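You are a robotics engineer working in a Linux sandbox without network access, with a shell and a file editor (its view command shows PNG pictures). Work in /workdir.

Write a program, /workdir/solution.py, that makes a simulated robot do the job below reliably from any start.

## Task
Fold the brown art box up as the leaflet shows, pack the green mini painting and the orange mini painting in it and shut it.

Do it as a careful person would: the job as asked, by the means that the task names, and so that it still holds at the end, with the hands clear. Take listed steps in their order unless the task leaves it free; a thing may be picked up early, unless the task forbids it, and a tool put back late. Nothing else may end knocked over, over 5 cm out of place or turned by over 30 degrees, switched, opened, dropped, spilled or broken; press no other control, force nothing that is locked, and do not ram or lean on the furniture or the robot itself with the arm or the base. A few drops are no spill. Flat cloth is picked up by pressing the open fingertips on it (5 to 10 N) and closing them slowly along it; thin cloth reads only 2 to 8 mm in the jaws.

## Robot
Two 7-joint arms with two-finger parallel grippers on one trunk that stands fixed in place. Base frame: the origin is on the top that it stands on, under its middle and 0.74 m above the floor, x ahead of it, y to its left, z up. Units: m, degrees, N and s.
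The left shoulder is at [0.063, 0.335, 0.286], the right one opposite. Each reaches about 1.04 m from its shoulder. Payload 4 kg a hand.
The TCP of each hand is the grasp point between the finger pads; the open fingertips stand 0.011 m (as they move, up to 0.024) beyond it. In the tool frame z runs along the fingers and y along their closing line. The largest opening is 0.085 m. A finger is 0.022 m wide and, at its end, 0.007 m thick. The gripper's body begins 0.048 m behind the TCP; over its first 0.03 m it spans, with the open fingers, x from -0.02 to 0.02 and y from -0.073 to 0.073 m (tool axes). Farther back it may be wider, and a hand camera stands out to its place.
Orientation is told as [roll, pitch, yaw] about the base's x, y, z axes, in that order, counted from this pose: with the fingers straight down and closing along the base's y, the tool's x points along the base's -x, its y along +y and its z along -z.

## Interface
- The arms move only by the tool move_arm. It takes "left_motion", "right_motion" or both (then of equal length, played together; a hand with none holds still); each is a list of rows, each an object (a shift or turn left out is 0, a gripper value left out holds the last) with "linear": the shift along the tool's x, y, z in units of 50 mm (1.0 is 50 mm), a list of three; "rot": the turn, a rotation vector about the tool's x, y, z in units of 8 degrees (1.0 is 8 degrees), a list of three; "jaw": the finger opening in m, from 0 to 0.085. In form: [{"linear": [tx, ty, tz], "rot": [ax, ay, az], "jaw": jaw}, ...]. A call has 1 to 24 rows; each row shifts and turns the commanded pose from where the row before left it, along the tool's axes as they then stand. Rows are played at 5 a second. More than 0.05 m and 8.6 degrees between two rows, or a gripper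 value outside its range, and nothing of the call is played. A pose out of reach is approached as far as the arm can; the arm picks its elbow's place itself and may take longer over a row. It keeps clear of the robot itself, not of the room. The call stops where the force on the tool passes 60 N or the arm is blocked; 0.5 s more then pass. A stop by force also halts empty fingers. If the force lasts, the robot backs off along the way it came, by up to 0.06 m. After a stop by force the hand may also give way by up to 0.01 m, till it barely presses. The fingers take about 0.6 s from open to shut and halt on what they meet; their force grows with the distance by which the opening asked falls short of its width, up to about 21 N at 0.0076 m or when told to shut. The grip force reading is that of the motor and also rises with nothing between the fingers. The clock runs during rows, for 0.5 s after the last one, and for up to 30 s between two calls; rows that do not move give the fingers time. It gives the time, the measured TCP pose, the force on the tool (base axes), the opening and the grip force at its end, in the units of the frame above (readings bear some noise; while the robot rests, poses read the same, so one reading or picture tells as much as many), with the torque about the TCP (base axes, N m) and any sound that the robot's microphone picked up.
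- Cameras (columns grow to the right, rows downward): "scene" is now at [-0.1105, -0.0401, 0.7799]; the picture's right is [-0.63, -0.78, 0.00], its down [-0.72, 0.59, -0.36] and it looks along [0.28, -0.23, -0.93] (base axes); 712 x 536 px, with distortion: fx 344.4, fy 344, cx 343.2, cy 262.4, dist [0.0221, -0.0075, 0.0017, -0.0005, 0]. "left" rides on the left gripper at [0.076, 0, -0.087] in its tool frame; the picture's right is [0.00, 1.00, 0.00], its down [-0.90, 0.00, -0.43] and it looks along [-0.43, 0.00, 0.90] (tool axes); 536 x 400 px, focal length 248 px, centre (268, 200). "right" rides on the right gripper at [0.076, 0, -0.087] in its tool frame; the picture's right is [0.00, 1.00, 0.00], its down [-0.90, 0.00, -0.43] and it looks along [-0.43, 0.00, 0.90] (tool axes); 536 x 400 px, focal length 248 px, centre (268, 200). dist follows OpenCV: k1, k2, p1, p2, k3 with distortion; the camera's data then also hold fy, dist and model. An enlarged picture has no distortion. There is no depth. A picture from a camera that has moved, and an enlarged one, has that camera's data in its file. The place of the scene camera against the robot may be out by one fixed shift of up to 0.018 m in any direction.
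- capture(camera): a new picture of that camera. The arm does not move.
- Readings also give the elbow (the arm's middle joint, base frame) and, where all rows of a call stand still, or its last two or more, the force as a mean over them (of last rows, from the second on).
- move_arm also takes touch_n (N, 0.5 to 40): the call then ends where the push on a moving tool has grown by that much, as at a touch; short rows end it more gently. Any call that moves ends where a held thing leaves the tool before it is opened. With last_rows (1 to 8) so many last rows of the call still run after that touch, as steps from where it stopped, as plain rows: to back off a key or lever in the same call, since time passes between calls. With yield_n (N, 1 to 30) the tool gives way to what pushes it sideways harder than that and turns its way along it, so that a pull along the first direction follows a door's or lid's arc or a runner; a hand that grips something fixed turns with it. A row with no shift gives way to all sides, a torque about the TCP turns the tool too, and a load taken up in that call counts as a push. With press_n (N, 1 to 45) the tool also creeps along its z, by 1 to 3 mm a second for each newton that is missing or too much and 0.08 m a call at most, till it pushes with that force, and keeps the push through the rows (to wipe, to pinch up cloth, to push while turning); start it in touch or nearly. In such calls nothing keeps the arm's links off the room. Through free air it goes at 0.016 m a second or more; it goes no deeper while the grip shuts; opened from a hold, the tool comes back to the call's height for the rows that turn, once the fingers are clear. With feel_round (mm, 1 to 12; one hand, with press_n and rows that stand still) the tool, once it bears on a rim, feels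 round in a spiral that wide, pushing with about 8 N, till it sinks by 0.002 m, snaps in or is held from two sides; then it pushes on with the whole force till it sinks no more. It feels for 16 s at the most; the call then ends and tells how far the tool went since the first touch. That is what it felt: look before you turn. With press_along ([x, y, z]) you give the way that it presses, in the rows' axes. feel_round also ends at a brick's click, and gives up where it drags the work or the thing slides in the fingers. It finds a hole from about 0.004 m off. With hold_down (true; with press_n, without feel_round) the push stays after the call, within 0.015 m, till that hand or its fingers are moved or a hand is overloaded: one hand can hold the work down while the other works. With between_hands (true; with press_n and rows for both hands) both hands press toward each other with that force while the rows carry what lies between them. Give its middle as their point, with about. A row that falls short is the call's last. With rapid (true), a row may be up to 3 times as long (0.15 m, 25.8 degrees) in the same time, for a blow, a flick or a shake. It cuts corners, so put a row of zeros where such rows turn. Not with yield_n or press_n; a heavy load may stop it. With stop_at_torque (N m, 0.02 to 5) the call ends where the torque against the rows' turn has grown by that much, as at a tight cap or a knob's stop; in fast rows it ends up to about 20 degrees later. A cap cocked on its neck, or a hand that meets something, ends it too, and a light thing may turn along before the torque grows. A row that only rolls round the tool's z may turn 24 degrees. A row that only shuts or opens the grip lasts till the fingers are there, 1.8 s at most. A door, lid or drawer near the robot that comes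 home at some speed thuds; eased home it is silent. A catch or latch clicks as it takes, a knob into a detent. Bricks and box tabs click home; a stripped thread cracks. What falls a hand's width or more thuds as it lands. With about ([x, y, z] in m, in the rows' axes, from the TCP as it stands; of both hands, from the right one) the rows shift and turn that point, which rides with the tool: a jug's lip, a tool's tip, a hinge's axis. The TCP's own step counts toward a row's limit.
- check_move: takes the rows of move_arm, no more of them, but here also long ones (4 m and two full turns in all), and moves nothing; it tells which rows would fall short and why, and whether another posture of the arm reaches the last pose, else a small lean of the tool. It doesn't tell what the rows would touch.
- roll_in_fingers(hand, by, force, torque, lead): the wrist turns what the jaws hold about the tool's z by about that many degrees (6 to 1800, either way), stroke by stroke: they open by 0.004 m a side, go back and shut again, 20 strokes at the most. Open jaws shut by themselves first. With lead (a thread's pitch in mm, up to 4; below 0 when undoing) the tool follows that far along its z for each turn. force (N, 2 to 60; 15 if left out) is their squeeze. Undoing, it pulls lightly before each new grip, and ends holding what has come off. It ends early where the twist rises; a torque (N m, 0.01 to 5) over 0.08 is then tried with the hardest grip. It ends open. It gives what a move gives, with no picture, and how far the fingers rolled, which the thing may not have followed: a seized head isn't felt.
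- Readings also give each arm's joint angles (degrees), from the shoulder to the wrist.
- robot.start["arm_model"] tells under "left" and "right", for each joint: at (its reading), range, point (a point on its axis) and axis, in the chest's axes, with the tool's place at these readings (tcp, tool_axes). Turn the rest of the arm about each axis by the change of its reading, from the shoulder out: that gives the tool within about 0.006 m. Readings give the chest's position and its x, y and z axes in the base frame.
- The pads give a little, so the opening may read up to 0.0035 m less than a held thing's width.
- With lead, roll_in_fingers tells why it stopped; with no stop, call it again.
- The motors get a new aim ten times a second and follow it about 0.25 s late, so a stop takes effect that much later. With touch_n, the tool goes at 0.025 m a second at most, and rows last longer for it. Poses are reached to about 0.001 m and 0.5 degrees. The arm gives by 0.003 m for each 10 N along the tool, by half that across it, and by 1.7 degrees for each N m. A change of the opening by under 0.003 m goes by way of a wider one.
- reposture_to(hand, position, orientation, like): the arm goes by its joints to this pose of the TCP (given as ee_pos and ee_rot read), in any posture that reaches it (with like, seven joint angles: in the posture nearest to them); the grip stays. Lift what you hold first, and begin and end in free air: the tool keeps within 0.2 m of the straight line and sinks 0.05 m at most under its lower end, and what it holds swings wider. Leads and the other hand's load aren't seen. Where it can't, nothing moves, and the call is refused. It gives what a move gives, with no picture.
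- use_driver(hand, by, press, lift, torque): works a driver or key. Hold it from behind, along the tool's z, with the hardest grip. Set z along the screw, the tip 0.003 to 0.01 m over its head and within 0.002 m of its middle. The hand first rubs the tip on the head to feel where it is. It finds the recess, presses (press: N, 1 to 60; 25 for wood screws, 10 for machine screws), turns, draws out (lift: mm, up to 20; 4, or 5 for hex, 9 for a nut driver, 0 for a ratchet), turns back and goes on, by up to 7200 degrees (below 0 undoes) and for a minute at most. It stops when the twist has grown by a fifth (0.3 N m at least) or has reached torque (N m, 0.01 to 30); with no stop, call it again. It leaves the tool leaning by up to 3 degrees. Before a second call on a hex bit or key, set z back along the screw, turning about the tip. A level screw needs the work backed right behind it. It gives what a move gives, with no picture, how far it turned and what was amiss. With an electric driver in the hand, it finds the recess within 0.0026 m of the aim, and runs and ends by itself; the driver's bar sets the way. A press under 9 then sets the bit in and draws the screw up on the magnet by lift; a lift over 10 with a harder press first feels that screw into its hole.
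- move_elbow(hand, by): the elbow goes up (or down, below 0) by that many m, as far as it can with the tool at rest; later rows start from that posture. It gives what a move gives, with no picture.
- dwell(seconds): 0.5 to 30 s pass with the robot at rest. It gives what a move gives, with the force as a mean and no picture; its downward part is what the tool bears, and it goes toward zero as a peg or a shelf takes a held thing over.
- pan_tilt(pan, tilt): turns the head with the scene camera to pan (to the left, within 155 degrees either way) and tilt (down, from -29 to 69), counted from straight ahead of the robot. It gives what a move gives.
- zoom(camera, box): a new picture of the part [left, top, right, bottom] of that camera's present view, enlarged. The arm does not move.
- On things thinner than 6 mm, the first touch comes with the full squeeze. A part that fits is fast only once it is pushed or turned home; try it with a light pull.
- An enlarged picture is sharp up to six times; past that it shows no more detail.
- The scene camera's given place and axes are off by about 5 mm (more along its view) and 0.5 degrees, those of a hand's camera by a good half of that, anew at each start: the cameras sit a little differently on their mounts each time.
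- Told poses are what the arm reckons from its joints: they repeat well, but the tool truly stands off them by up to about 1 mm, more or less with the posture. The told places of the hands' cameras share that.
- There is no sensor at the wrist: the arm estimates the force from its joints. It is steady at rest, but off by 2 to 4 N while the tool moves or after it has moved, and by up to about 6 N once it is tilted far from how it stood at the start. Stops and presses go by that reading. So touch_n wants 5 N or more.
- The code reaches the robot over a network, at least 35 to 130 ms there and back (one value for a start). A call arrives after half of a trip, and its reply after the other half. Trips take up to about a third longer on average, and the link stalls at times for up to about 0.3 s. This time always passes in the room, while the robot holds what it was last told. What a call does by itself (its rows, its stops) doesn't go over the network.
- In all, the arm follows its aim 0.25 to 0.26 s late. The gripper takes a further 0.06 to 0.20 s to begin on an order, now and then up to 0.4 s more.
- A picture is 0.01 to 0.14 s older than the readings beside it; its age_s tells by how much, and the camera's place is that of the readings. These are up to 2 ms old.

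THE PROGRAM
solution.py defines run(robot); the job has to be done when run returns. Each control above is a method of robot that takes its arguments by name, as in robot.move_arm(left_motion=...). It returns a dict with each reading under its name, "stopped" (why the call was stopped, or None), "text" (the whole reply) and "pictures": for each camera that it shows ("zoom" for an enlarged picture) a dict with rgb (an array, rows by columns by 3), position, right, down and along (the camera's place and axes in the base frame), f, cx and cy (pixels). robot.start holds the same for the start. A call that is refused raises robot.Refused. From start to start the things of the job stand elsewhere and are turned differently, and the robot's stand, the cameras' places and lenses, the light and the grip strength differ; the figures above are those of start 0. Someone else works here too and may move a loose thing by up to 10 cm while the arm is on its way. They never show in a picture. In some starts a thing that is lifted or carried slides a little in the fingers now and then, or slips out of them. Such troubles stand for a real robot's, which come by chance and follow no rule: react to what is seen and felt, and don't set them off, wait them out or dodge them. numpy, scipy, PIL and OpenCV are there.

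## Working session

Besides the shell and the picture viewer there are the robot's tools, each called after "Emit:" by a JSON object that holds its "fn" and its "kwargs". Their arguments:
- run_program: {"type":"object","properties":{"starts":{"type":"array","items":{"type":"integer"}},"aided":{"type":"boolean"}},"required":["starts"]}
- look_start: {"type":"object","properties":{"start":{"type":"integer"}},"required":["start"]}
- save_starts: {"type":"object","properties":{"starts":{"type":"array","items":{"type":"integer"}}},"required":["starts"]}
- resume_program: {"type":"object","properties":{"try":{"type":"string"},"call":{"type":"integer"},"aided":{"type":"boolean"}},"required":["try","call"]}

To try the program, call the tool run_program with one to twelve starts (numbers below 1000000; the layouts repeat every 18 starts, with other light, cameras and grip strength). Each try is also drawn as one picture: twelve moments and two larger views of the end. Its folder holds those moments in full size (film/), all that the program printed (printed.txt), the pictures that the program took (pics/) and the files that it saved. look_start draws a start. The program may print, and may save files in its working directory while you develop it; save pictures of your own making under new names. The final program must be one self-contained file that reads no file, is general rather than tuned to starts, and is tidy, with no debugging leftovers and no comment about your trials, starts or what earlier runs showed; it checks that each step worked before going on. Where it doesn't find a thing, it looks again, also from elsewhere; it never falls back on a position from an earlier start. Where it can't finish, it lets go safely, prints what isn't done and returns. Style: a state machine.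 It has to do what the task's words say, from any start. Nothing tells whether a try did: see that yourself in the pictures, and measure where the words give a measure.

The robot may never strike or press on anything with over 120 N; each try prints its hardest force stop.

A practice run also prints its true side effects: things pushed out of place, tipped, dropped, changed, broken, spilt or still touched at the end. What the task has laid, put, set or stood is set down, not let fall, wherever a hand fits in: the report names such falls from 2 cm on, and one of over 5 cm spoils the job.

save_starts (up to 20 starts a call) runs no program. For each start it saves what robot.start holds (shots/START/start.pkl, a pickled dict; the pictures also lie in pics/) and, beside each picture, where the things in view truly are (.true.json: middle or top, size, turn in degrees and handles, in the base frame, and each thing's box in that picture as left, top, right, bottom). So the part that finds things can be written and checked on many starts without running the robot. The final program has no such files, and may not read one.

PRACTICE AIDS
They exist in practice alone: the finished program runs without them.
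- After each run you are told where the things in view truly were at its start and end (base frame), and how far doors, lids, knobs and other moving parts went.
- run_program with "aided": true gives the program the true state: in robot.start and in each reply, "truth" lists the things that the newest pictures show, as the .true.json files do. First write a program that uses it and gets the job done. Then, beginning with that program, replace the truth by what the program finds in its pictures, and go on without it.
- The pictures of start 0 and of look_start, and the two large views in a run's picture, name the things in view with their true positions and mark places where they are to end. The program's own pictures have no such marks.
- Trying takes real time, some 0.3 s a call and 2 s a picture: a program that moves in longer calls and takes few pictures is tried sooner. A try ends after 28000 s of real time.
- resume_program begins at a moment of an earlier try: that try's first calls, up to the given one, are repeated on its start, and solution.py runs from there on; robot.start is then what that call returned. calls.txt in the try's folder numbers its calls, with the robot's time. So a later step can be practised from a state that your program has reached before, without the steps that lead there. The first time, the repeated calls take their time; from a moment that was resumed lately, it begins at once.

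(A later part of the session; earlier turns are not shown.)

Emit:
{"fn": "run_program", "kwargs": {"starts": [0,8,11,2], "aided": true}}

```text
start 0: the program ran to its end; ended at 442 s after 208 calls; force stops 0; side effects: none; picture: runs/041_start0/film.png
truly, at the start (base frame, m): brown art box middle [0.232, -0.256, 0.002], turned 114.0 degrees; green mini painting middle [0.256, -0.433, 0.008], turned 68.0 degrees; brown art box inside top [0.23, -0.257, 0.003], turned 114.0 degrees; orange mini painting middle [0.205, -0.031, 0.008], turned 145.0 degrees; brown art box left front ear middle [0.354, -0.309, 0.002], turned to -0.0 degrees (shut 90.0, open 0.0); brown art box left side middle [0.272, -0.346, 0.002], turned to 0.0 degrees (shut 90.0, open 0.0); brown art box inner wall middle [0.358, -0.201, 0.002], turned to 0.0 degrees (shut 90.0, open 0.0); brown art box wall top middle [0.336, -0.21, 0.002], turned to -0.0 degrees (shut 90.0, open 0.0); brown art box left back ear middle [0.191, -0.381, 0.002], turned to 0.0 degrees (shut 90.0, open 0.0); brown art box right front ear middle [0.275, -0.13, 0.002], turned to -0.0 degrees (shut 90.0, open 0.0); brown art box front wall middle [0.313, -0.22, 0.002], turned to -0.0 degrees (shut 90.0, open 0.0)
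truly, at the end (base frame, m): brown art box middle [0.232, -0.256, 0.002], turned 114.0 degrees; green mini painting middle [0.351, 0.082, 0.008], turned 69.0 degrees; brown art box inside top [0.23, -0.257, 0.003], turned 114.0 degrees; orange mini painting middle [0.251, 0.083, 0.008], turned -174.0 degrees; yellow t-shirt middle [0.244, 0.263, 0.022], its own corners (two of the hem, then the upper outer ends) [[0.294, 0.286, 0.003], [0.24, 0.257, 0.002], [0.212, 0.325, 0.001], [0.288, 0.148, 0.002]], the middle of its top edge [0.199, 0.228, 0.002], 22% lying open; brown art box left front ear middle [0.354, -0.309, 0.002], turned to -0.0 degrees (shut 90.0, open 0.0); brown art box left side middle [0.272, -0.346, 0.002], turned to 0.0 degrees (shut 90.0, open 0.0); brown art box left back ear middle [0.191, -0.381, 0.002], turned to 0.0 degrees (shut 90.0, open 0.0); brown art box left lid wing middle [0.108, -0.407, 0.002], turned to 0.0 degrees (shut 90.0, open 0.0); brown art box front wall middle [0.313, -0.22, 0.002], turned to -0.0 degrees (shut 90.0, open 0.0); brown art box wall top middle [0.336, -0.21, 0.002], turned to -0.0 degrees (shut 90.0, open 0.0); brown art box inner wall middle [0.358, -0.201, 0.002], turned to 0.0 degrees (shut 90.0, open 0.0)
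truly, parts that move: brown art box left front ear turns from 90 (shut) to 0 (open) degrees: -0 at the start, -0 to -0 on the way, -0 at the end; brown art box left side turns from 90 (shut) to 0 (open) degrees: 0 at the start, 0 to 0 on the way, 0 at the end; brown art box inner wall turns from 90 (shut) to 0 (open) degrees: 0 at the start, 0 to 0 on the way, 0 at the end; brown art box wall top turns from 90 (shut) to 0 (open) degrees: -0 at the start, -0 to -0 on the way, -0 at the end; brown art box left back ear turns from 90 (shut) to 0 (open) degrees: 0 at the start, 0 to 0 on the way, 0 at the end; brown art box right front ear turns from 90 (shut) to 0 (open) degrees: -0 at the start, -0 to -0 on the way, -0 at the end; brown art box front wall turns from 90 (shut) to 0 (open) degrees: -0 at the start, -0 to -0 on the way, -0 at the end; brown art box back wall turns from 90 (shut) to 0 (open) degrees: -0 at the start, -0 to -0 on the way, -0 at the end
Trouble in place_blank: the orange painting is not between the fingers
Not done: laying the blank ready, raising the sides, folding the ears in, locking the front wall, folding the lid, raising the back wall, packing the paintings, shutting the lid

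start 8: the program ran to its end; ended at 162 s after 85 calls; force stops 0; side effects: none; picture: runs/041_start8/film.png
truly, at the start (base frame, m): brown art box middle [0.279, -0.41, 0.002], turned 82.0 degrees; green mini painting middle [0.151, -0.579, 0.008], turned -110.0 degrees; brown art box inside top [0.277, -0.41, 0.003], turned 82.0 degrees; orange mini painting middle [0.245, -0.082, 0.008], turned 76.0 degrees; yellow t-shirt middle [0.294, 0.113, 0.022], its own corners (two of the hem, then the upper outer ends) [[0.344, 0.136, 0.003], [0.29, 0.107, 0.002], [0.262, 0.175, 0.001], [0.338, -0.002, 0.002]], the middle of its top edge [0.249, 0.078, 0.002], 22% lying open; brown art box right side middle [0.292, -0.313, 0.002], turned to 0.0 degrees (shut 90.0, open 0.0); brown art box right front ear middle [0.382, -0.325, 0.002], turned to -0.0 degrees (shut 90.0, open 0.0); brown art box left back ear middle [0.179, -0.496, 0.002], turned to 0.0 degrees (shut 90.0, open 0.0); brown art box left lid wing middle [0.095, -0.474, 0.002], turned to 0.0 degrees (shut 90.0, open 0.0); brown art box right back ear middle [0.205, -0.301, 0.002], turned to 0.0 degrees (shut 90.0, open 0.0)
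truly, at the end (base frame, m): brown art box middle [0.378, -0.201, 0.002], turned 93.0 degrees; green mini painting middle [0.151, -0.579, 0.008], turned -110.0 degrees; brown art box inside top [0.377, -0.201, 0.003], turned 93.0 degrees; orange mini painting middle [0.251, -0.608, 0.008], turned 76.0 degrees; yellow t-shirt middle [0.294, 0.113, 0.022], its own corners (two of the hem, then the upper outer ends) [[0.344, 0.136, 0.003], [0.29, 0.107, 0.002], [0.262, 0.175, 0.001], [0.338, -0.002, 0.002]], the middle of its top edge [0.249, 0.078, 0.002], 22% lying open; brown art box right side middle [0.374, -0.103, 0.002], turned to 0.3 degrees (shut 90.0, open 0.0); brown art box right back ear middle [0.286, -0.107, 0.002], turned to 0.5 degrees (shut 90.0, open 0.0); brown art box back wall middle [0.29, -0.205, 0.002], turned to 0.0 degrees (shut 90.0, open 0.0); brown art box front wall middle [0.467, -0.197, 0.002], turned to 0.0 degrees (shut 90.0, open 0.0); brown art box left side middle [0.383, -0.299, 0.002], turned to 0.6 degrees (shut 90.0, open 0.0); brown art box wall top middle [0.491, -0.196, 0.002], turned to -0.0 degrees (shut 90.0, open 0.0); brown art box right front ear middle [0.464, -0.099, 0.002], turned to 0.1 degrees (shut 90.0, open 0.0); brown art box left back ear middle [0.296, -0.303, 0.002], turned to 0.4 degrees (shut 90.0, open 0.0); brown art box inner wall middle [0.516, -0.194, 0.002], turned to -0.0 degrees (shut 90.0, open 0.0); brown art box left front ear middle [0.473, -0.295, 0.002], turned to 0.1 degrees (shut 90.0, open 0.0); brown art box right lid wing middle [0.2, -0.122, 0.002], turned to 0.2 degrees (shut 90.0, open 0.0)
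truly, parts that move: brown art box right side turns from 90 (shut) to 0 (open) degrees: 0 at the start, -0.1 to 0.6 on the way, 0.3 at the end; brown art box right front ear turns from 90 (shut) to 0 (open) degrees: -0 at the start, -0 to 0.1 on the way, 0.1 at the end; brown art box left back ear turns from 90 (shut) to 0 (open) degrees: 0 at the start, 0 to 0.4 on the way, 0.4 at the end; brown art box left lid wing turns from 90 (shut) to 0 (open) degrees: 0 at the start, 0 to 0.3 on the way, 0.3 at the end; brown art box right back ear turns from 90 (shut) to 0 (open) degrees: 0 at the start, 0 to 0.5 on the way, 0.5 at the end; brown art box left front ear turns from 90 (shut) to 0 (open) degrees: -0 at the start, -0 to 0.1 on the way, 0.1 at the end; brown art box inner wall turns from 90 (shut) to 0 (open) degrees: 0 at the start, 0 to 0 on the way, -0 at the end; brown art box wall top turns from 90 (shut) to 0 (open) degrees: -0 at the start, -0 to -0 on the way, -0 at the end
stopped at raise_sides

start 11: the program ran to its end; ended at 139 s after 70 calls; force stops 0; side effects: none; picture: runs/041_start11/film.png
truly, at the start (base frame, m): brown art box middle [0.245, -0.114, 0.002], turned 50.0 degrees; green mini painting middle [0.158, -0.295, 0.008], turned 11.0 degrees; brown art box inside top [0.243, -0.113, 0.003], turned 50.0 degrees; orange mini painting middle [0.271, 0.168, 0.008], turned 101.0 degrees; brown art box right side middle [0.308, -0.039, 0.002], turned to 0.0 degrees (shut 90.0, open 0.0); brown art box right front ear middle [0.377, -0.097, 0.002], turned to -0.0 degrees (shut 90.0, open 0.0); brown art box right back ear middle [0.24, 0.017, 0.002], turned to 0.0 degrees (shut 90.0, open 0.0); brown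 art box front wall middle [0.312, -0.171, 0.002], turned to -0.0 degrees (shut 90.0, open 0.0); brown art box wall top middle [0.331, -0.187, 0.002], turned to -0.0 degrees (shut 90.0, open 0.0); brown art box inner wall middle [0.35, -0.203, 0.002], turned to 0.0 degrees (shut 90.0, open 0.0); brown art box back wall middle [0.177, -0.058, 0.002], turned to -0.0 degrees (shut 90.0, open 0.0); brown art box right lid wing middle [0.168, 0.065, 0.002], turned to 0.0 degrees (shut 90.0, open 0.0); brown art box lid middle [0.113, -0.004, 0.002], turned to -0.0 degrees (shut 90.0, open 0.0); brown art box left side middle [0.182, -0.19, 0.002], turned to 0.0 degrees (shut 90.0, open 0.0); brown art box left front ear middle [0.251, -0.247, 0.002], turned to -0.0 degrees (shut 90.0, open 0.0); brown art box left back ear middle [0.115, -0.133, 0.002], turned to 0.0 degrees (shut 90.0, open 0.0)
truly, at the end (base frame, m): brown art box middle [0.329, -0.111, 0.002], turned 89.0 degrees; green mini painting middle [0.346, 0.101, 0.008], turned 11.0 degrees; brown art box inside top [0.327, -0.111, 0.003], turned 89.0 degrees; orange mini painting middle [0.271, 0.168, 0.008], turned 101.0 degrees; brown art box right side middle [0.331, -0.013, 0.002], turned to 0.5 degrees (shut 90.0, open 0.0); brown art box front wall middle [0.417, -0.112, 0.002], turned to 0.1 degrees (shut 90.0, open 0.0); brown art box back wall middle [0.241, -0.109, 0.002], turned to 0.0 degrees (shut 90.0, open 0.0); brown art box right front ear middle [0.421, -0.014, 0.002], turned to 0.1 degrees (shut 90.0, open 0.0); brown art box left side middle [0.327, -0.209, 0.002], turned to 0.1 degrees (shut 90.0, open 0.0); brown art box right back ear middle [0.243, -0.011, 0.002], turned to 0.3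 degrees (shut 90.0, open 0.0); brown art box wall top middle [0.442, -0.113, 0.002], turned to -0.0 degrees (shut 90.0, open 0.0); brown art box inner wall middle [0.467, -0.113, 0.002], turned to -0.0 degrees (shut 90.0, open 0.0); brown art box left back ear middle [0.24, -0.207, 0.002], turned to 0.4 degrees (shut 90.0, open 0.0); brown art box left front ear middle [0.418, -0.21, 0.002], turned to 0.1 degrees (shut 90.0, open 0.0); yellow t-shirt middle [0.244, 0.363, 0.022], its own corners (two of the hem, then the upper outer ends) [[0.294, 0.386, 0.003], [0.24, 0.357, 0.002], [0.212, 0.425, 0.001], [0.288, 0.248, 0.002]], the middle of its top edge [0.199, 0.328, 0.002], 22% lying open; brown art box lid middle [0.158, -0.108, 0.002], turned to -0.0 degrees (shut 90.0, open 0.0)
truly, parts that move: brown art box right side turns from 90 (shut) to 0 (open) degrees: 0 at the start, 0 to 0.5 on the way, 0.5 at the end; brown art box right front ear turns from 90 (shut) to 0 (open) degrees: -0 at the start, -0 to 0.1 on the way, 0.1 at the end; brown art box right back ear turns from 90 (shut) to 0 (open) degrees: 0 at the start, 0 to 0.4 on the way, 0.3 at the end; brown art box front wall turns from 90 (shut) to 0 (open) degrees: -0 at the start, -0 to 0.1 on the way, 0.1 at the end; brown art box wall top turns from 90 (shut) to 0 (open) degrees: -0 at the start, -0 to -0 on the way, -0 at the end; brown art box inner wall turns from 90 (shut) to 0 (open) degrees: 0 at the start, 0 to 0 on the way, -0 at the end; brown art box back wall turns from 90 (shut) to 0 (open) degrees: -0 at the start, -0 to -0 on the way, 0 at the end; brown art box right lid wing turns from 90 (shut) to 0 (open) degrees: 0 at the start, 0 to 0 on the way, 0 at the end
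stopped at raise_sides

start 2: the program ran to its end; ended at 109 s after 59 calls; force stops 0; side effects: none; picture: runs/041_start2/film.png
truly, at the start (base frame, m): brown art box middle [0.233, -0.123, 0.002], turned 120.0 degrees; green mini painting middle [0.259, -0.344, 0.008], turned 53.0 degrees; brown art box inside top [0.231, -0.124, 0.003], turned 120.0 degrees; orange mini painting middle [0.178, 0.122, 0.008], turned 95.0 degrees; brown art box inner wall middle [0.351, -0.054, 0.002], turned to 0.0 degrees (shut 90.0, open 0.0); brown art box wall top middle [0.33, -0.066, 0.002], turned to -0.0 degrees (shut 90.0, open 0.0); brown art box front wall middle [0.309, -0.079, 0.002], turned to -0.0 degrees (shut 90.0, open 0.0); brown art box left front ear middle [0.36, -0.162, 0.002], turned to -0.0 degrees (shut 90.0, open 0.0); brown art box right front ear middle [0.261, 0.007, 0.002], turned to -0.0 degrees (shut 90.0, open 0.0); brown art box left side middle [0.282, -0.208, 0.002], turned to 0.0 degrees (shut 90.0, open 0.0); brown art box right side middle [0.183, -0.038, 0.002], turned to 0.0 degrees (shut 90.0, open 0.0); brown art box back wall middle [0.156, -0.168, 0.002], turned to -0.0 degrees (shut 90.0, open 0.0); brown art box left back ear middle [0.206, -0.252, 0.002], turned to 0.0 degrees (shut 90.0, open 0.0); brown art box right back ear middle [0.108, -0.083, 0.002], turned to 0.0 degrees (shut 90.0, open 0.0); brown art box lid middle [0.085, -0.21, 0.002], turned to -0.0 degrees (shut 90.0, open 0.0); brown art box left lid wing middle [0.127, -0.287, 0.002], turned to 0.0 degrees (shut 90.0, open 0.0)
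truly, at the end (base frame, m): brown art box middle [0.325, -0.12, 0.002], turned 94.0 degrees; green mini painting middle [0.259, -0.344, 0.008], turned 53.0 degrees; brown art box inside top [0.323, -0.12, 0.003], turned 94.0 degrees; orange mini painting middle [0.178, 0.122, 0.008], turned 95.0 degrees; brown art box right side middle [0.318, -0.022, 0.002], turned to 0.7 degrees (shut 90.0, open 0.0); brown art box right front ear middle [0.408, -0.016, 0.002], turned to 0.2 degrees (shut 90.0, open 0.0); brown art box back wall middle [0.236, -0.126, 0.002], turned to 0.0 degrees (shut 90.0, open 0.0); brown art box front wall middle [0.413, -0.114, 0.002], turned to 0.1 degrees (shut 90.0, open 0.0); brown art box left side middle [0.331, -0.218, 0.002], turned to 0.7 degrees (shut 90.0, open 0.0); brown art box wall top middle [0.437, -0.112, 0.002], turned to -0.0 degrees (shut 90.0, open 0.0); brown art box right back ear middle [0.231, -0.028, 0.002], turned to 0.4 degrees (shut 90.0, open 0.0); brown art box left back ear middle [0.244, -0.223, 0.002], turned to 0.4 degrees (shut 90.0, open 0.0); brown art box inner wall middle [0.462, -0.111, 0.002], turned to -0.0 degrees (shut 90.0, open 0.0); brown art box left front ear middle [0.421, -0.212, 0.002], turned to 0.1 degrees (shut 90.0, open 0.0); yellow t-shirt middle [0.244, 0.363, 0.022], its own corners (two of the hem, then the upper outer ends) [[0.294, 0.386, 0.003], [0.24, 0.357, 0.002], [0.212, 0.425, 0.001], [0.288, 0.248, 0.002]], the middle of its top edge [0.199, 0.328, 0.002], 22% lying open; brown art box lid middle [0.154, -0.131, 0.002], turned to -0.0 degrees (shut 90.0, open 0.0)
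truly, parts that move: brown art box inner wall turns from 90 (shut) to 0 (open) degrees: 0 at the start, 0 to 0 on the way, -0 at the end; brown art box wall top turns from 90 (shut) to 0 (open) degrees: -0 at the start, -0 to -0 on the way, -0 at the end; brown art box front wall turns from 90 (shut) to 0 (open) degrees: -0 at the start, -0 to 0.1 on the way, 0.1 at the end; brown art box left front ear turns from 90 (shut) to 0 (open) degrees: -0 at the start, -0 to 0.1 on the way, 0.1 at the end; brown art box right front ear turns from 90 (shut) to 0 (open) degrees: -0 at the start, -0 to 0.2 on the way, 0.2 at the end; brown art box left side turns from 90 (shut) to 0 (open) degrees: 0 at the start, 0 to 0.7 on the way, 0.7 at the end; brown art box right side turns from 90 (shut) to 0 (open) degrees: 0 at the start, 0 to 0.7 on the way, 0.7 at the end; brown art box back wall turns from 90 (shut) to 0 (open) degrees: -0 at the start, -0 to -0 on the way, 0 at the end
stopped at raise_sides
```

```bash
cd /workdir; ls; ls src dev runs | head -120; wc -l src/*; cat runs/041_start0/log.txt | head -80
```

```text
__pycache__
dev
pics
runs
shots
solution.py
src
start0
dev:
build.sh
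chk.py
dry.py
fake.py
kin.py
lib0.py
lib1.py
maps.py
mk.sh
mont.py
pic.py
pr.sh
run.sh
vt.py

runs:
002_start15
003_start0
004_start10
005_start10
006_start10
007_start10
008_start10
009_start10
010_start10
011_start10
012_start10
013_start10
014_start10
015_start10
016_start10
017_start10
018_start10
019_start10
020_start10
021_start10
022_start10
023_start10
024_start10
025_start10
026_start10
027_start10
028_start10
029_start10
030_start10
031_start10
032_start10
033_start10
034_start10
035_start10
036_start10
037_start10
038_start10
039_start10
040_start0
040_start11
040_start13
040_start15
040_start4
040_start9
041_start0
041_start11
041_start2
041_start8

src:
a_core.py
b_vision.py
c_bench.py
d_fold.py
e_carry.py
f_job.py
z_dbg.py
  254 src/a_core.py
  312 src/b_vision.py
  107 src/c_bench.py
  275 src/d_fold.py
  158 src/e_carry.py
  319 src/f_job.py
   85 src/z_dbg.py
 1510 total
survey call 0 t 0
   edges 403.0 -506.0 {'tray': (325.0, -115.0) mm, 0.0 degrees, 'lid': (368.0, -120.0) mm, 0.0 degrees, 'back': (368.0, -115.0) mm, 0.0 degrees, 'pack': (310.0, -115.0) mm, 0.0 degrees} {'green': (250.0, -432.0) mm, -22.5 degrees, 'orange': (201.4, -32.8) mm, 55.5 degrees} {'scene': array([-14.9,   5.4,  -2.1,   0. ,   0. ,   0. ]), 'left': array([0., 0., 0., 0., 0., 0.]), 'right': array([-1.7, -2.4, -4.6,  0.1, -0.2, -0.1])}
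place_blank call 8 t 14
   saw 230.1,-255.4,24.0 | true  box 232,-256,24 t0 g(256,-433,8,-22,t0) o(205,-31,8,55,t0)
place_blank call 15 t 29
   saw 230.3,-255.4,24.0 | true  box 232,-256,24 t0 g(256,-433,8,-22,t0) o(205,-31,8,55,t0)
   carry orange Grip(hand='left', turn=180, camera=0, lean=15) (206.3, -28.9) mm, 55.5 degrees -> (230.0, 82.0) mm, 10.5 degrees | true  box 232,-256,24 t0 g(256,-433,8,-22,t0) o(205,-31,8,55,t0)
   TROUBLE Trouble('the orange painting is not between the fingers')
place_blank call 28 t 55
   saw 230.6,-255.3,24.0 | true  box 232,-256,24 t0 g(256,-433,8,-22,t0) o(277,-20,8,50,t0)
   carry orange Grip(hand='left', turn=0, camera=0, lean=0) (278.1, -21.5) mm, 51.0 degrees -> (250.0, 82.0) mm, 96.0 degrees | true  box 232,-256,24 t0 g(256,-433,8,-22,t0) o(277,-20,8,50,t0)
   stopped stopped in row 8 (left hand): the force on the tool changed by as much as was asked; the c place_blank:1218>make_room:1162>park:1171>carry:1486>carry:1080>lower_load:1063
place_blank call 46 t 85
   saw 230.4,-255.6,24.0 | true  box 232,-256,24 t0 g(256,-433,8,-22,t0) o(251,83,8,-84,t0)
place_blank call 54 t 98
   saw 230.2,-255.2,24.0 | true  box 232,-256,24 t0 g(256,-433,8,-22,t0) o(251,83,8,-84,t0)
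   carry green Grip(hand='right', turn=180, camera=0, lean=15) (255.5, -432.1) mm, -202.5 degrees -> (350.0, 82.0) mm, -201.0 degrees | true  box 232,-256,24 t0 g(256,-433,8,-22,t0) o(251,83,8,-84,t0)
   stopped stopped in row 11 (right hand): the force on the tool changed by as much as was asked; the place_blank:1218>make_room:1162>park:1171>carry:1486>carry:1080>lower_load:1063
place_blank call 71 t 131
   saw 230.4,-255.6,24.0 | true  box 232,-256,24 t0 g(351,82,8,-21,t0) o(251,83,8,-84,t0)
place_blank call 81 t 154
   saw 230.3,-255.5,24.0 | true  box 232,-256,24 t0 g(351,82,8,-21,t0) o(251,83,8,-84,t0)
place_blank call 92 t 177
   saw 230.3,-255.4,24.0 | true  box 232,-256,24 t0 g(351,82,8,-21,t0) o(251,83,8,-84,t0)
place_blank call 101 t 197
   saw 230.2,-255.4,24.0 | true  box 232,-256,24 t0 g(351,82,8,-21,t0) o(251,83,8,-84,t0)
place_blank call 110 t 217
   saw 229.9,-255.5,24.0 | true  box 232,-256,24 t0 g(351,82,8,-21,t0) o(251,83,8,-84,t0)
place_blank call 118 t 236
   saw 230.2,-255.2,24.0 | true  box 232,-256,24 t0 g(351,82,8,-21,t0) o(251,83,8,-84,t0)
place_blank call 127 t 256
   saw 230.3,-255.5,24.0 | true  box 232,-256,24 t0 g(351,82,8,-21,t0) o(251,83,8,-84,t0)
place_blank call 135 t 277
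   saw 230.3,-255.5,24.0 | true  box 232,-256,24 t0 g(351,82,8,-21,t0) o(251,83,8,-84,t0)
place_blank call 144 t 298
   saw 230.1,-255.1,24.1 | true  box 232,-256,24 t0 g(351,82,8,-21,t0) o(251,83,8,-84,t0)
place_blank call 153 t 318
   saw 230.2,-255.3,24.0 | true  box 232,-256,24 t0 g(351,82,8,-21,t0) o(251,83,8,-84,t0)
place_blank call 161 t 337
   saw 230.0,-255.5,24.0 | true  box 232,-256,24 t0 g(351,82,8,-21,t0) o(251,83,8,-84,t0)
place_blank call 171 t 359
   saw 230.0,-255.4,24.1 | true  box 232,-256,24 t0 g(351,82,8,-21,t0) o(251,83,8,-84,t0)
place_blank call 180 t 379
   saw 230.0,-255.4,24.0 | true  box 232,-256,24 t0 g(351,82,8,-21,t0) o(251,83,8,-84,t0)
place_blank call 191 t 401
   saw 230.2,-255.2,24.0 | true  box 232,-256,24 t0 g(351,82,8,-21,t0) o(251,83,8,-84,t0)
place_blank call 199 t 421
   saw 230.2,-255.4,24.0 | true  box 232,-256,24 t0 g(351,82,8,-21,t0) o(251,83,8,-84,t0)
end t 442
```

```bash
cd /workdir; cat src/a_core.py
```

```text
"""Fold the brown art box, pack the two mini paintings in it and shut it.

Lengths are in mm and angles in degrees; metres appear only where the robot is called.
The box frame sits in the middle of the box's floor, x toward the front wall and y to the left.
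"""
from collections import Counter, namedtuple
from itertools import product

import cv2
import numpy as np
from scipy.optimize import least_squares
from scipy.spatial.transform import Rotation

# ---------------------------------------------------------------- geometry

X, Y, Z = np.eye(3)
FINGERS_DOWN = np.diag([-1.0, 1.0, -1.0])
SIDE = {"left": 1, "right": -1}
OTHER = {"left": "right", "right": "left"}
SHOULDER = {hand: np.array([60.0, 330.0 * side]) for hand, side in SIDE.items()}
WRIST = 310.0           # from the TCP back to the wrist
FINGER_HALF = 11.0      # half a finger's width
SHUT_HALF = 7.3         # half the thickness of the two shut fingertips
GIVE = 1 / 3.0          # mm that an arm yields for each newton

Pose = namedtuple("Pose", "p R jaw", defaults=[None])


class Trouble(Exception):
    """A step did not go as planned."""


def unit(angle):
    return np.array([np.cos(np.radians(angle)), np.sin(np.radians(angle))])


def bearing(v):
    return np.degrees(np.arctan2(v[1], v[0]))


def wrap(angle, period=360):
    return (angle + period / 2) % period - period / 2


def turn(rotvec):
    return Rotation.from_rotvec(np.radians(rotvec)).as_matrix()


def rotvec(R):
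    return np.degrees(Rotation.from_matrix(R).as_rotvec())


def attitude(camera, lean=0, toward=0):
    """Tool axes with the camera on the bearing `camera` and the wrist leaning toward `toward`."""
    return turn(lean * np.r_[unit(toward + 90), 0]) @ turn((camera + 180) * Z) @ FINGERS_DOWN


def finger_reach(opening):
    """How far the fingertips stand beyond the TCP."""
    return np.interp(opening, [0, 20, 40, 60, 85], [24, 23.3, 21.3, 17.8, 11])


def tip_sag(R):
    """How far the lowest corner of the shut fingertips lies under their middle."""
    return abs(R[2, 0]) * FINGER_HALF + abs(R[2, 1]) * SHUT_HALF


def raised(pose, by):
    return pose._replace(p=pose.p + by * Z)


def gap(points, blocks):
    """The least distance between the points and the blocks, each given by its two far corners."""
    low, high = np.moveaxis(np.array(blocks, float), 1, 0)
    outside = np.maximum(np.maximum(low - points[:, None], points[:, None] - high), 0)
    return np.linalg.norm(outside, axis=2).min(initial=np.inf)


def hand_gap(pose, points):
    """The least distance between the points and a gripper, with its camera and wrist, at that pose."""
    half, tip = pose.jaw / 2, finger_reach(pose.jaw)
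    parts = [(-11, 11, half + 12, tip - 30, tip), (-18, 18, half + 32, -48, tip - 30), (-22, 22, 73, -85, -48),
             (-53, 53, 50, -WRIST, -80), (30, 100, 21, -170, -80)]
    return gap((points - pose.p) @ pose.R, [((x0, -y, z0), (x1, y, z1)) for x0, x1, y, z0, z1 in parts])


class Frame:
    """A place and a heading on the table."""

    def __init__(self, x=0.0, y=0.0, yaw=0.0):
        self.x, self.y, self.yaw = float(x), float(y), float(yaw)
        self.origin = np.array([self.x, self.y, 0.0])
        self.R = turn(self.yaw * Z)

    def __repr__(self):
        return f"({self.x:.1f}, {self.y:.1f}) mm, {self.yaw:.1f} degrees"

    def to_base(self, points):
        points = np.asarray(points, float)
        n = points.shape[-1]
        return points @ self.R[:n, :n].T + self.origin[:n]

    def to_local(self, points):
        points = np.asarray(points, float)
        n = points.shape[-1]
        return (points - self.origin[:n]) @ self.R[:n, :n]

    def child(self, x=0, y=0, yaw=0):
        return Frame(*self.to_base([x, y]), self.yaw + yaw)

    def tip(self, x, y, z, R, opening=0, inner_edge=False):
        """The pose that puts the fingertips' middle (or their edge away from the camera) at x, y, z."""
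        R = self.R @ R
        offset = [-FINGER_HALF if inner_edge else 0, 0, finger_reach(opening)]
        return Pose(self.to_base([x, y, z]) - R @ offset, R, opening)


BASE = Frame()

# ---------------------------------------------------------------- the arms


class Arms:
    """Turns absolute poses into the robot's relative rows and keeps its latest readings."""

    def __init__(self, robot):
        self.robot = robot
        self.readings = robot.start
        self.bias = {hand: np.zeros(3) for hand in SIDE}
        self.carrying = None
        self.aim = {hand: self.pose(hand) for hand in SIDE}
        self.sounds = ""

    def pose(self, hand):
        R = Rotation.from_euler("xyz", self.readings[hand + "_ee_rot"], degrees=True).as_matrix()
        return Pose(1000 * np.array(self.readings[hand + "_ee_pos"]) + self.bias[hand], R @ FINGERS_DOWN)

    def force(self, hand):
        return np.array(self.readings[hand + "_wrist_force"], float)

    def opening(self, hand):
        return 1000 * self.readings[hand + "_grip_width"]

    def lag(self, hand):
        """How far the tool stands off its aim."""
        return self.pose(hand).p - self.aim[hand].p

    def take(self, reply):
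        if "left_ee_pos" in reply:
            self.readings = reply
        self.sounds += " " + str(reply.get("heard") or "")
        return reply

    def wait(self, seconds):
        self.take(self.robot.dwell(seconds=seconds))

    @staticmethod
    def fill(start, way, step, swing):
        """Poses along `way` that lie at most `step` mm and `swing` degrees apart."""
        poses = []
        for goal in way:
            shift, spin = goal.p - start.p, rotvec(start.R.T @ goal.R)
            n = max(1, int(np.ceil(max(np.linalg.norm(shift) / step, np.linalg.norm(spin) / swing) - 1e-6)))
            poses += [Pose(start.p + shift * i / n, start.R @ turn(spin * i / n), goal.jaw) for i in range(1, n + 1)]
            start = goal
        return poses

    @staticmethod
    def rows(start, poses):
        rows = []
        for pose in poses:
            row = {"linear": (start.R.T @ (pose.p - start.p) / 50).tolist(),
                   "rot": (rotvec(start.R.T @ pose.R) / 8).tolist()}
            if pose.jaw is not None:
                row["jaw"] = float(np.clip(pose.jaw, 0, 85)) / 1000
            rows.append(row)
            start = pose
        return rows

    def move(self, ways, step=45, swing=8.4, **options):
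        """Play the hands' ways together. Returns whether a touch, if one was asked for, ended them."""
        todo = {hand: self.fill(self.aim[hand], way, step, swing) for hand, way in ways.items()}
        while any(todo.values()):
            n = min(24, max(map(len, todo.values())))
            part = {hand: (poses + n * (poses or [self.aim[hand]])[-1:])[:n] for hand, poses in todo.items()}
            rows = {hand + "_motion": self.rows(self.aim[hand], poses) for hand, poses in part.items()}
            reply = self.take(self.robot.move_arm(**rows, **options))
            why = reply["stopped"] or ("out of reach" if "out of reach" in reply["text"] else None)
            if not why:
                self.aim.update({hand: poses[-1] for hand, poses in part.items()})
                todo = {hand: poses[n:] for hand, poses in todo.items()}
                continue
            meant, self.aim = self.aim, {hand: self.pose(hand) for hand in SIDE}
            if "left the tool" in why and "row " in why and not self.carrying:
                done = int(why.split("row ")[1].split()[0])
                rest = {hand: todo.get(hand, [])[done:] or part.get(hand, [meant[hand]])[-1:] for hand in SIDE}
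                todo = {hand: self.fill(self.aim[hand], way, step, swing) for hand, way in rest.items()}
            elif "touch_n" in options and "reach" not in why and "left the tool" not in why:
                return True
            else:
                raise Trouble(f"a move stopped: {why}")
        return False

    def go(self, hand, *way, **options):
        return self.move({hand: list(way)}, **options)

    def polar(self, hand, pose):
        """A pose as (wrist's distance and bearing from the shoulder, height, roll, two leans)."""
        axis = np.cross(-Z, pose.R[:, 2])
        lean = axis * np.degrees(np.arcsin(min(1.0, np.linalg.norm(axis)))) / max(np.linalg.norm(axis), 1e-9)
        arm = (pose.p - WRIST * pose.R[:, 2])[:2] - SHOULDER[hand]
        roll = wrap(bearing(turn(-lean) @ pose.R[:, 0]) - bearing(arm))
        return np.array([np.linalg.norm(arm), bearing(arm), pose.p[2], roll, lean[0], lean[1]])

    def route(self, hand, goal, height, start=None):
        """Up to `height`, round the shoulder without winding the wrist up, and down to the goal."""
        here = start or self.aim[hand]
        a, b = (self.polar(hand, raised(pose, max(0, height - pose.p[2]))) for pose in (here, goal))
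        if start is None:
            wound = -SIDE[hand] * self.readings[hand + "_joint angles"][6]
            a[3] = wound + wrap(a[3] - wound)
        change = np.abs(b - a)
        n = int(np.ceil(max(change[[0, 2]].max() / 40, np.radians(change[1]) * max(a[0], b[0]) / 40,
                            np.hypot(b[1] + b[3] - a[1] - a[3], np.linalg.norm(change[4:])) / 8, 1)))
        way = []
        for distance, direction, z, roll, *lean in np.linspace(a, b, n + 1)[0 if here.p[2] < height - 1 else 1:]:
            R = turn([*lean, 0]) @ attitude(direction + roll)
            way.append(Pose(np.r_[SHOULDER[hand] + distance * unit(direction) + WRIST * R[:2, 2], z], R, goal.jaw))
        if here.p[2] < height - 1:
            way[0] = way[0]._replace(jaw=None)
        return way + [goal] * bool(goal.p[2] < height - 1)

    def travel(self, height=120, **goals):
        """Take hands to poses in free air, keeping the TCPs at least `height` up on the way."""
        self.move({hand: self.route(hand, goal, height) for hand, goal in goals.items()})
        for hand in goals:
            off = self.pose(hand)
            if np.linalg.norm(self.lag(hand)) > 1.8 or np.linalg.norm(rotvec(off.R.T @ self.aim[hand].R)) > 1:
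                self.aim[hand] = off
                self.go(hand, goals[hand])

    def can_reach(self, hand, *goals, height=120):
        """Whether the hand could travel to each of the poses in turn."""
        way, start = [], None
        for goal in goals:
            route = self.route(hand, goal, height, start)
            way += route[:1] + route[1:-2][::8] + route[1:][-2:]
            start = goal
        try:
            reply = self.robot.check_move(**{hand + "_motion": self.rows(self.aim[hand], way)})
        except self.robot.Refused:
            return False
        return "short" not in reply["text"]
```

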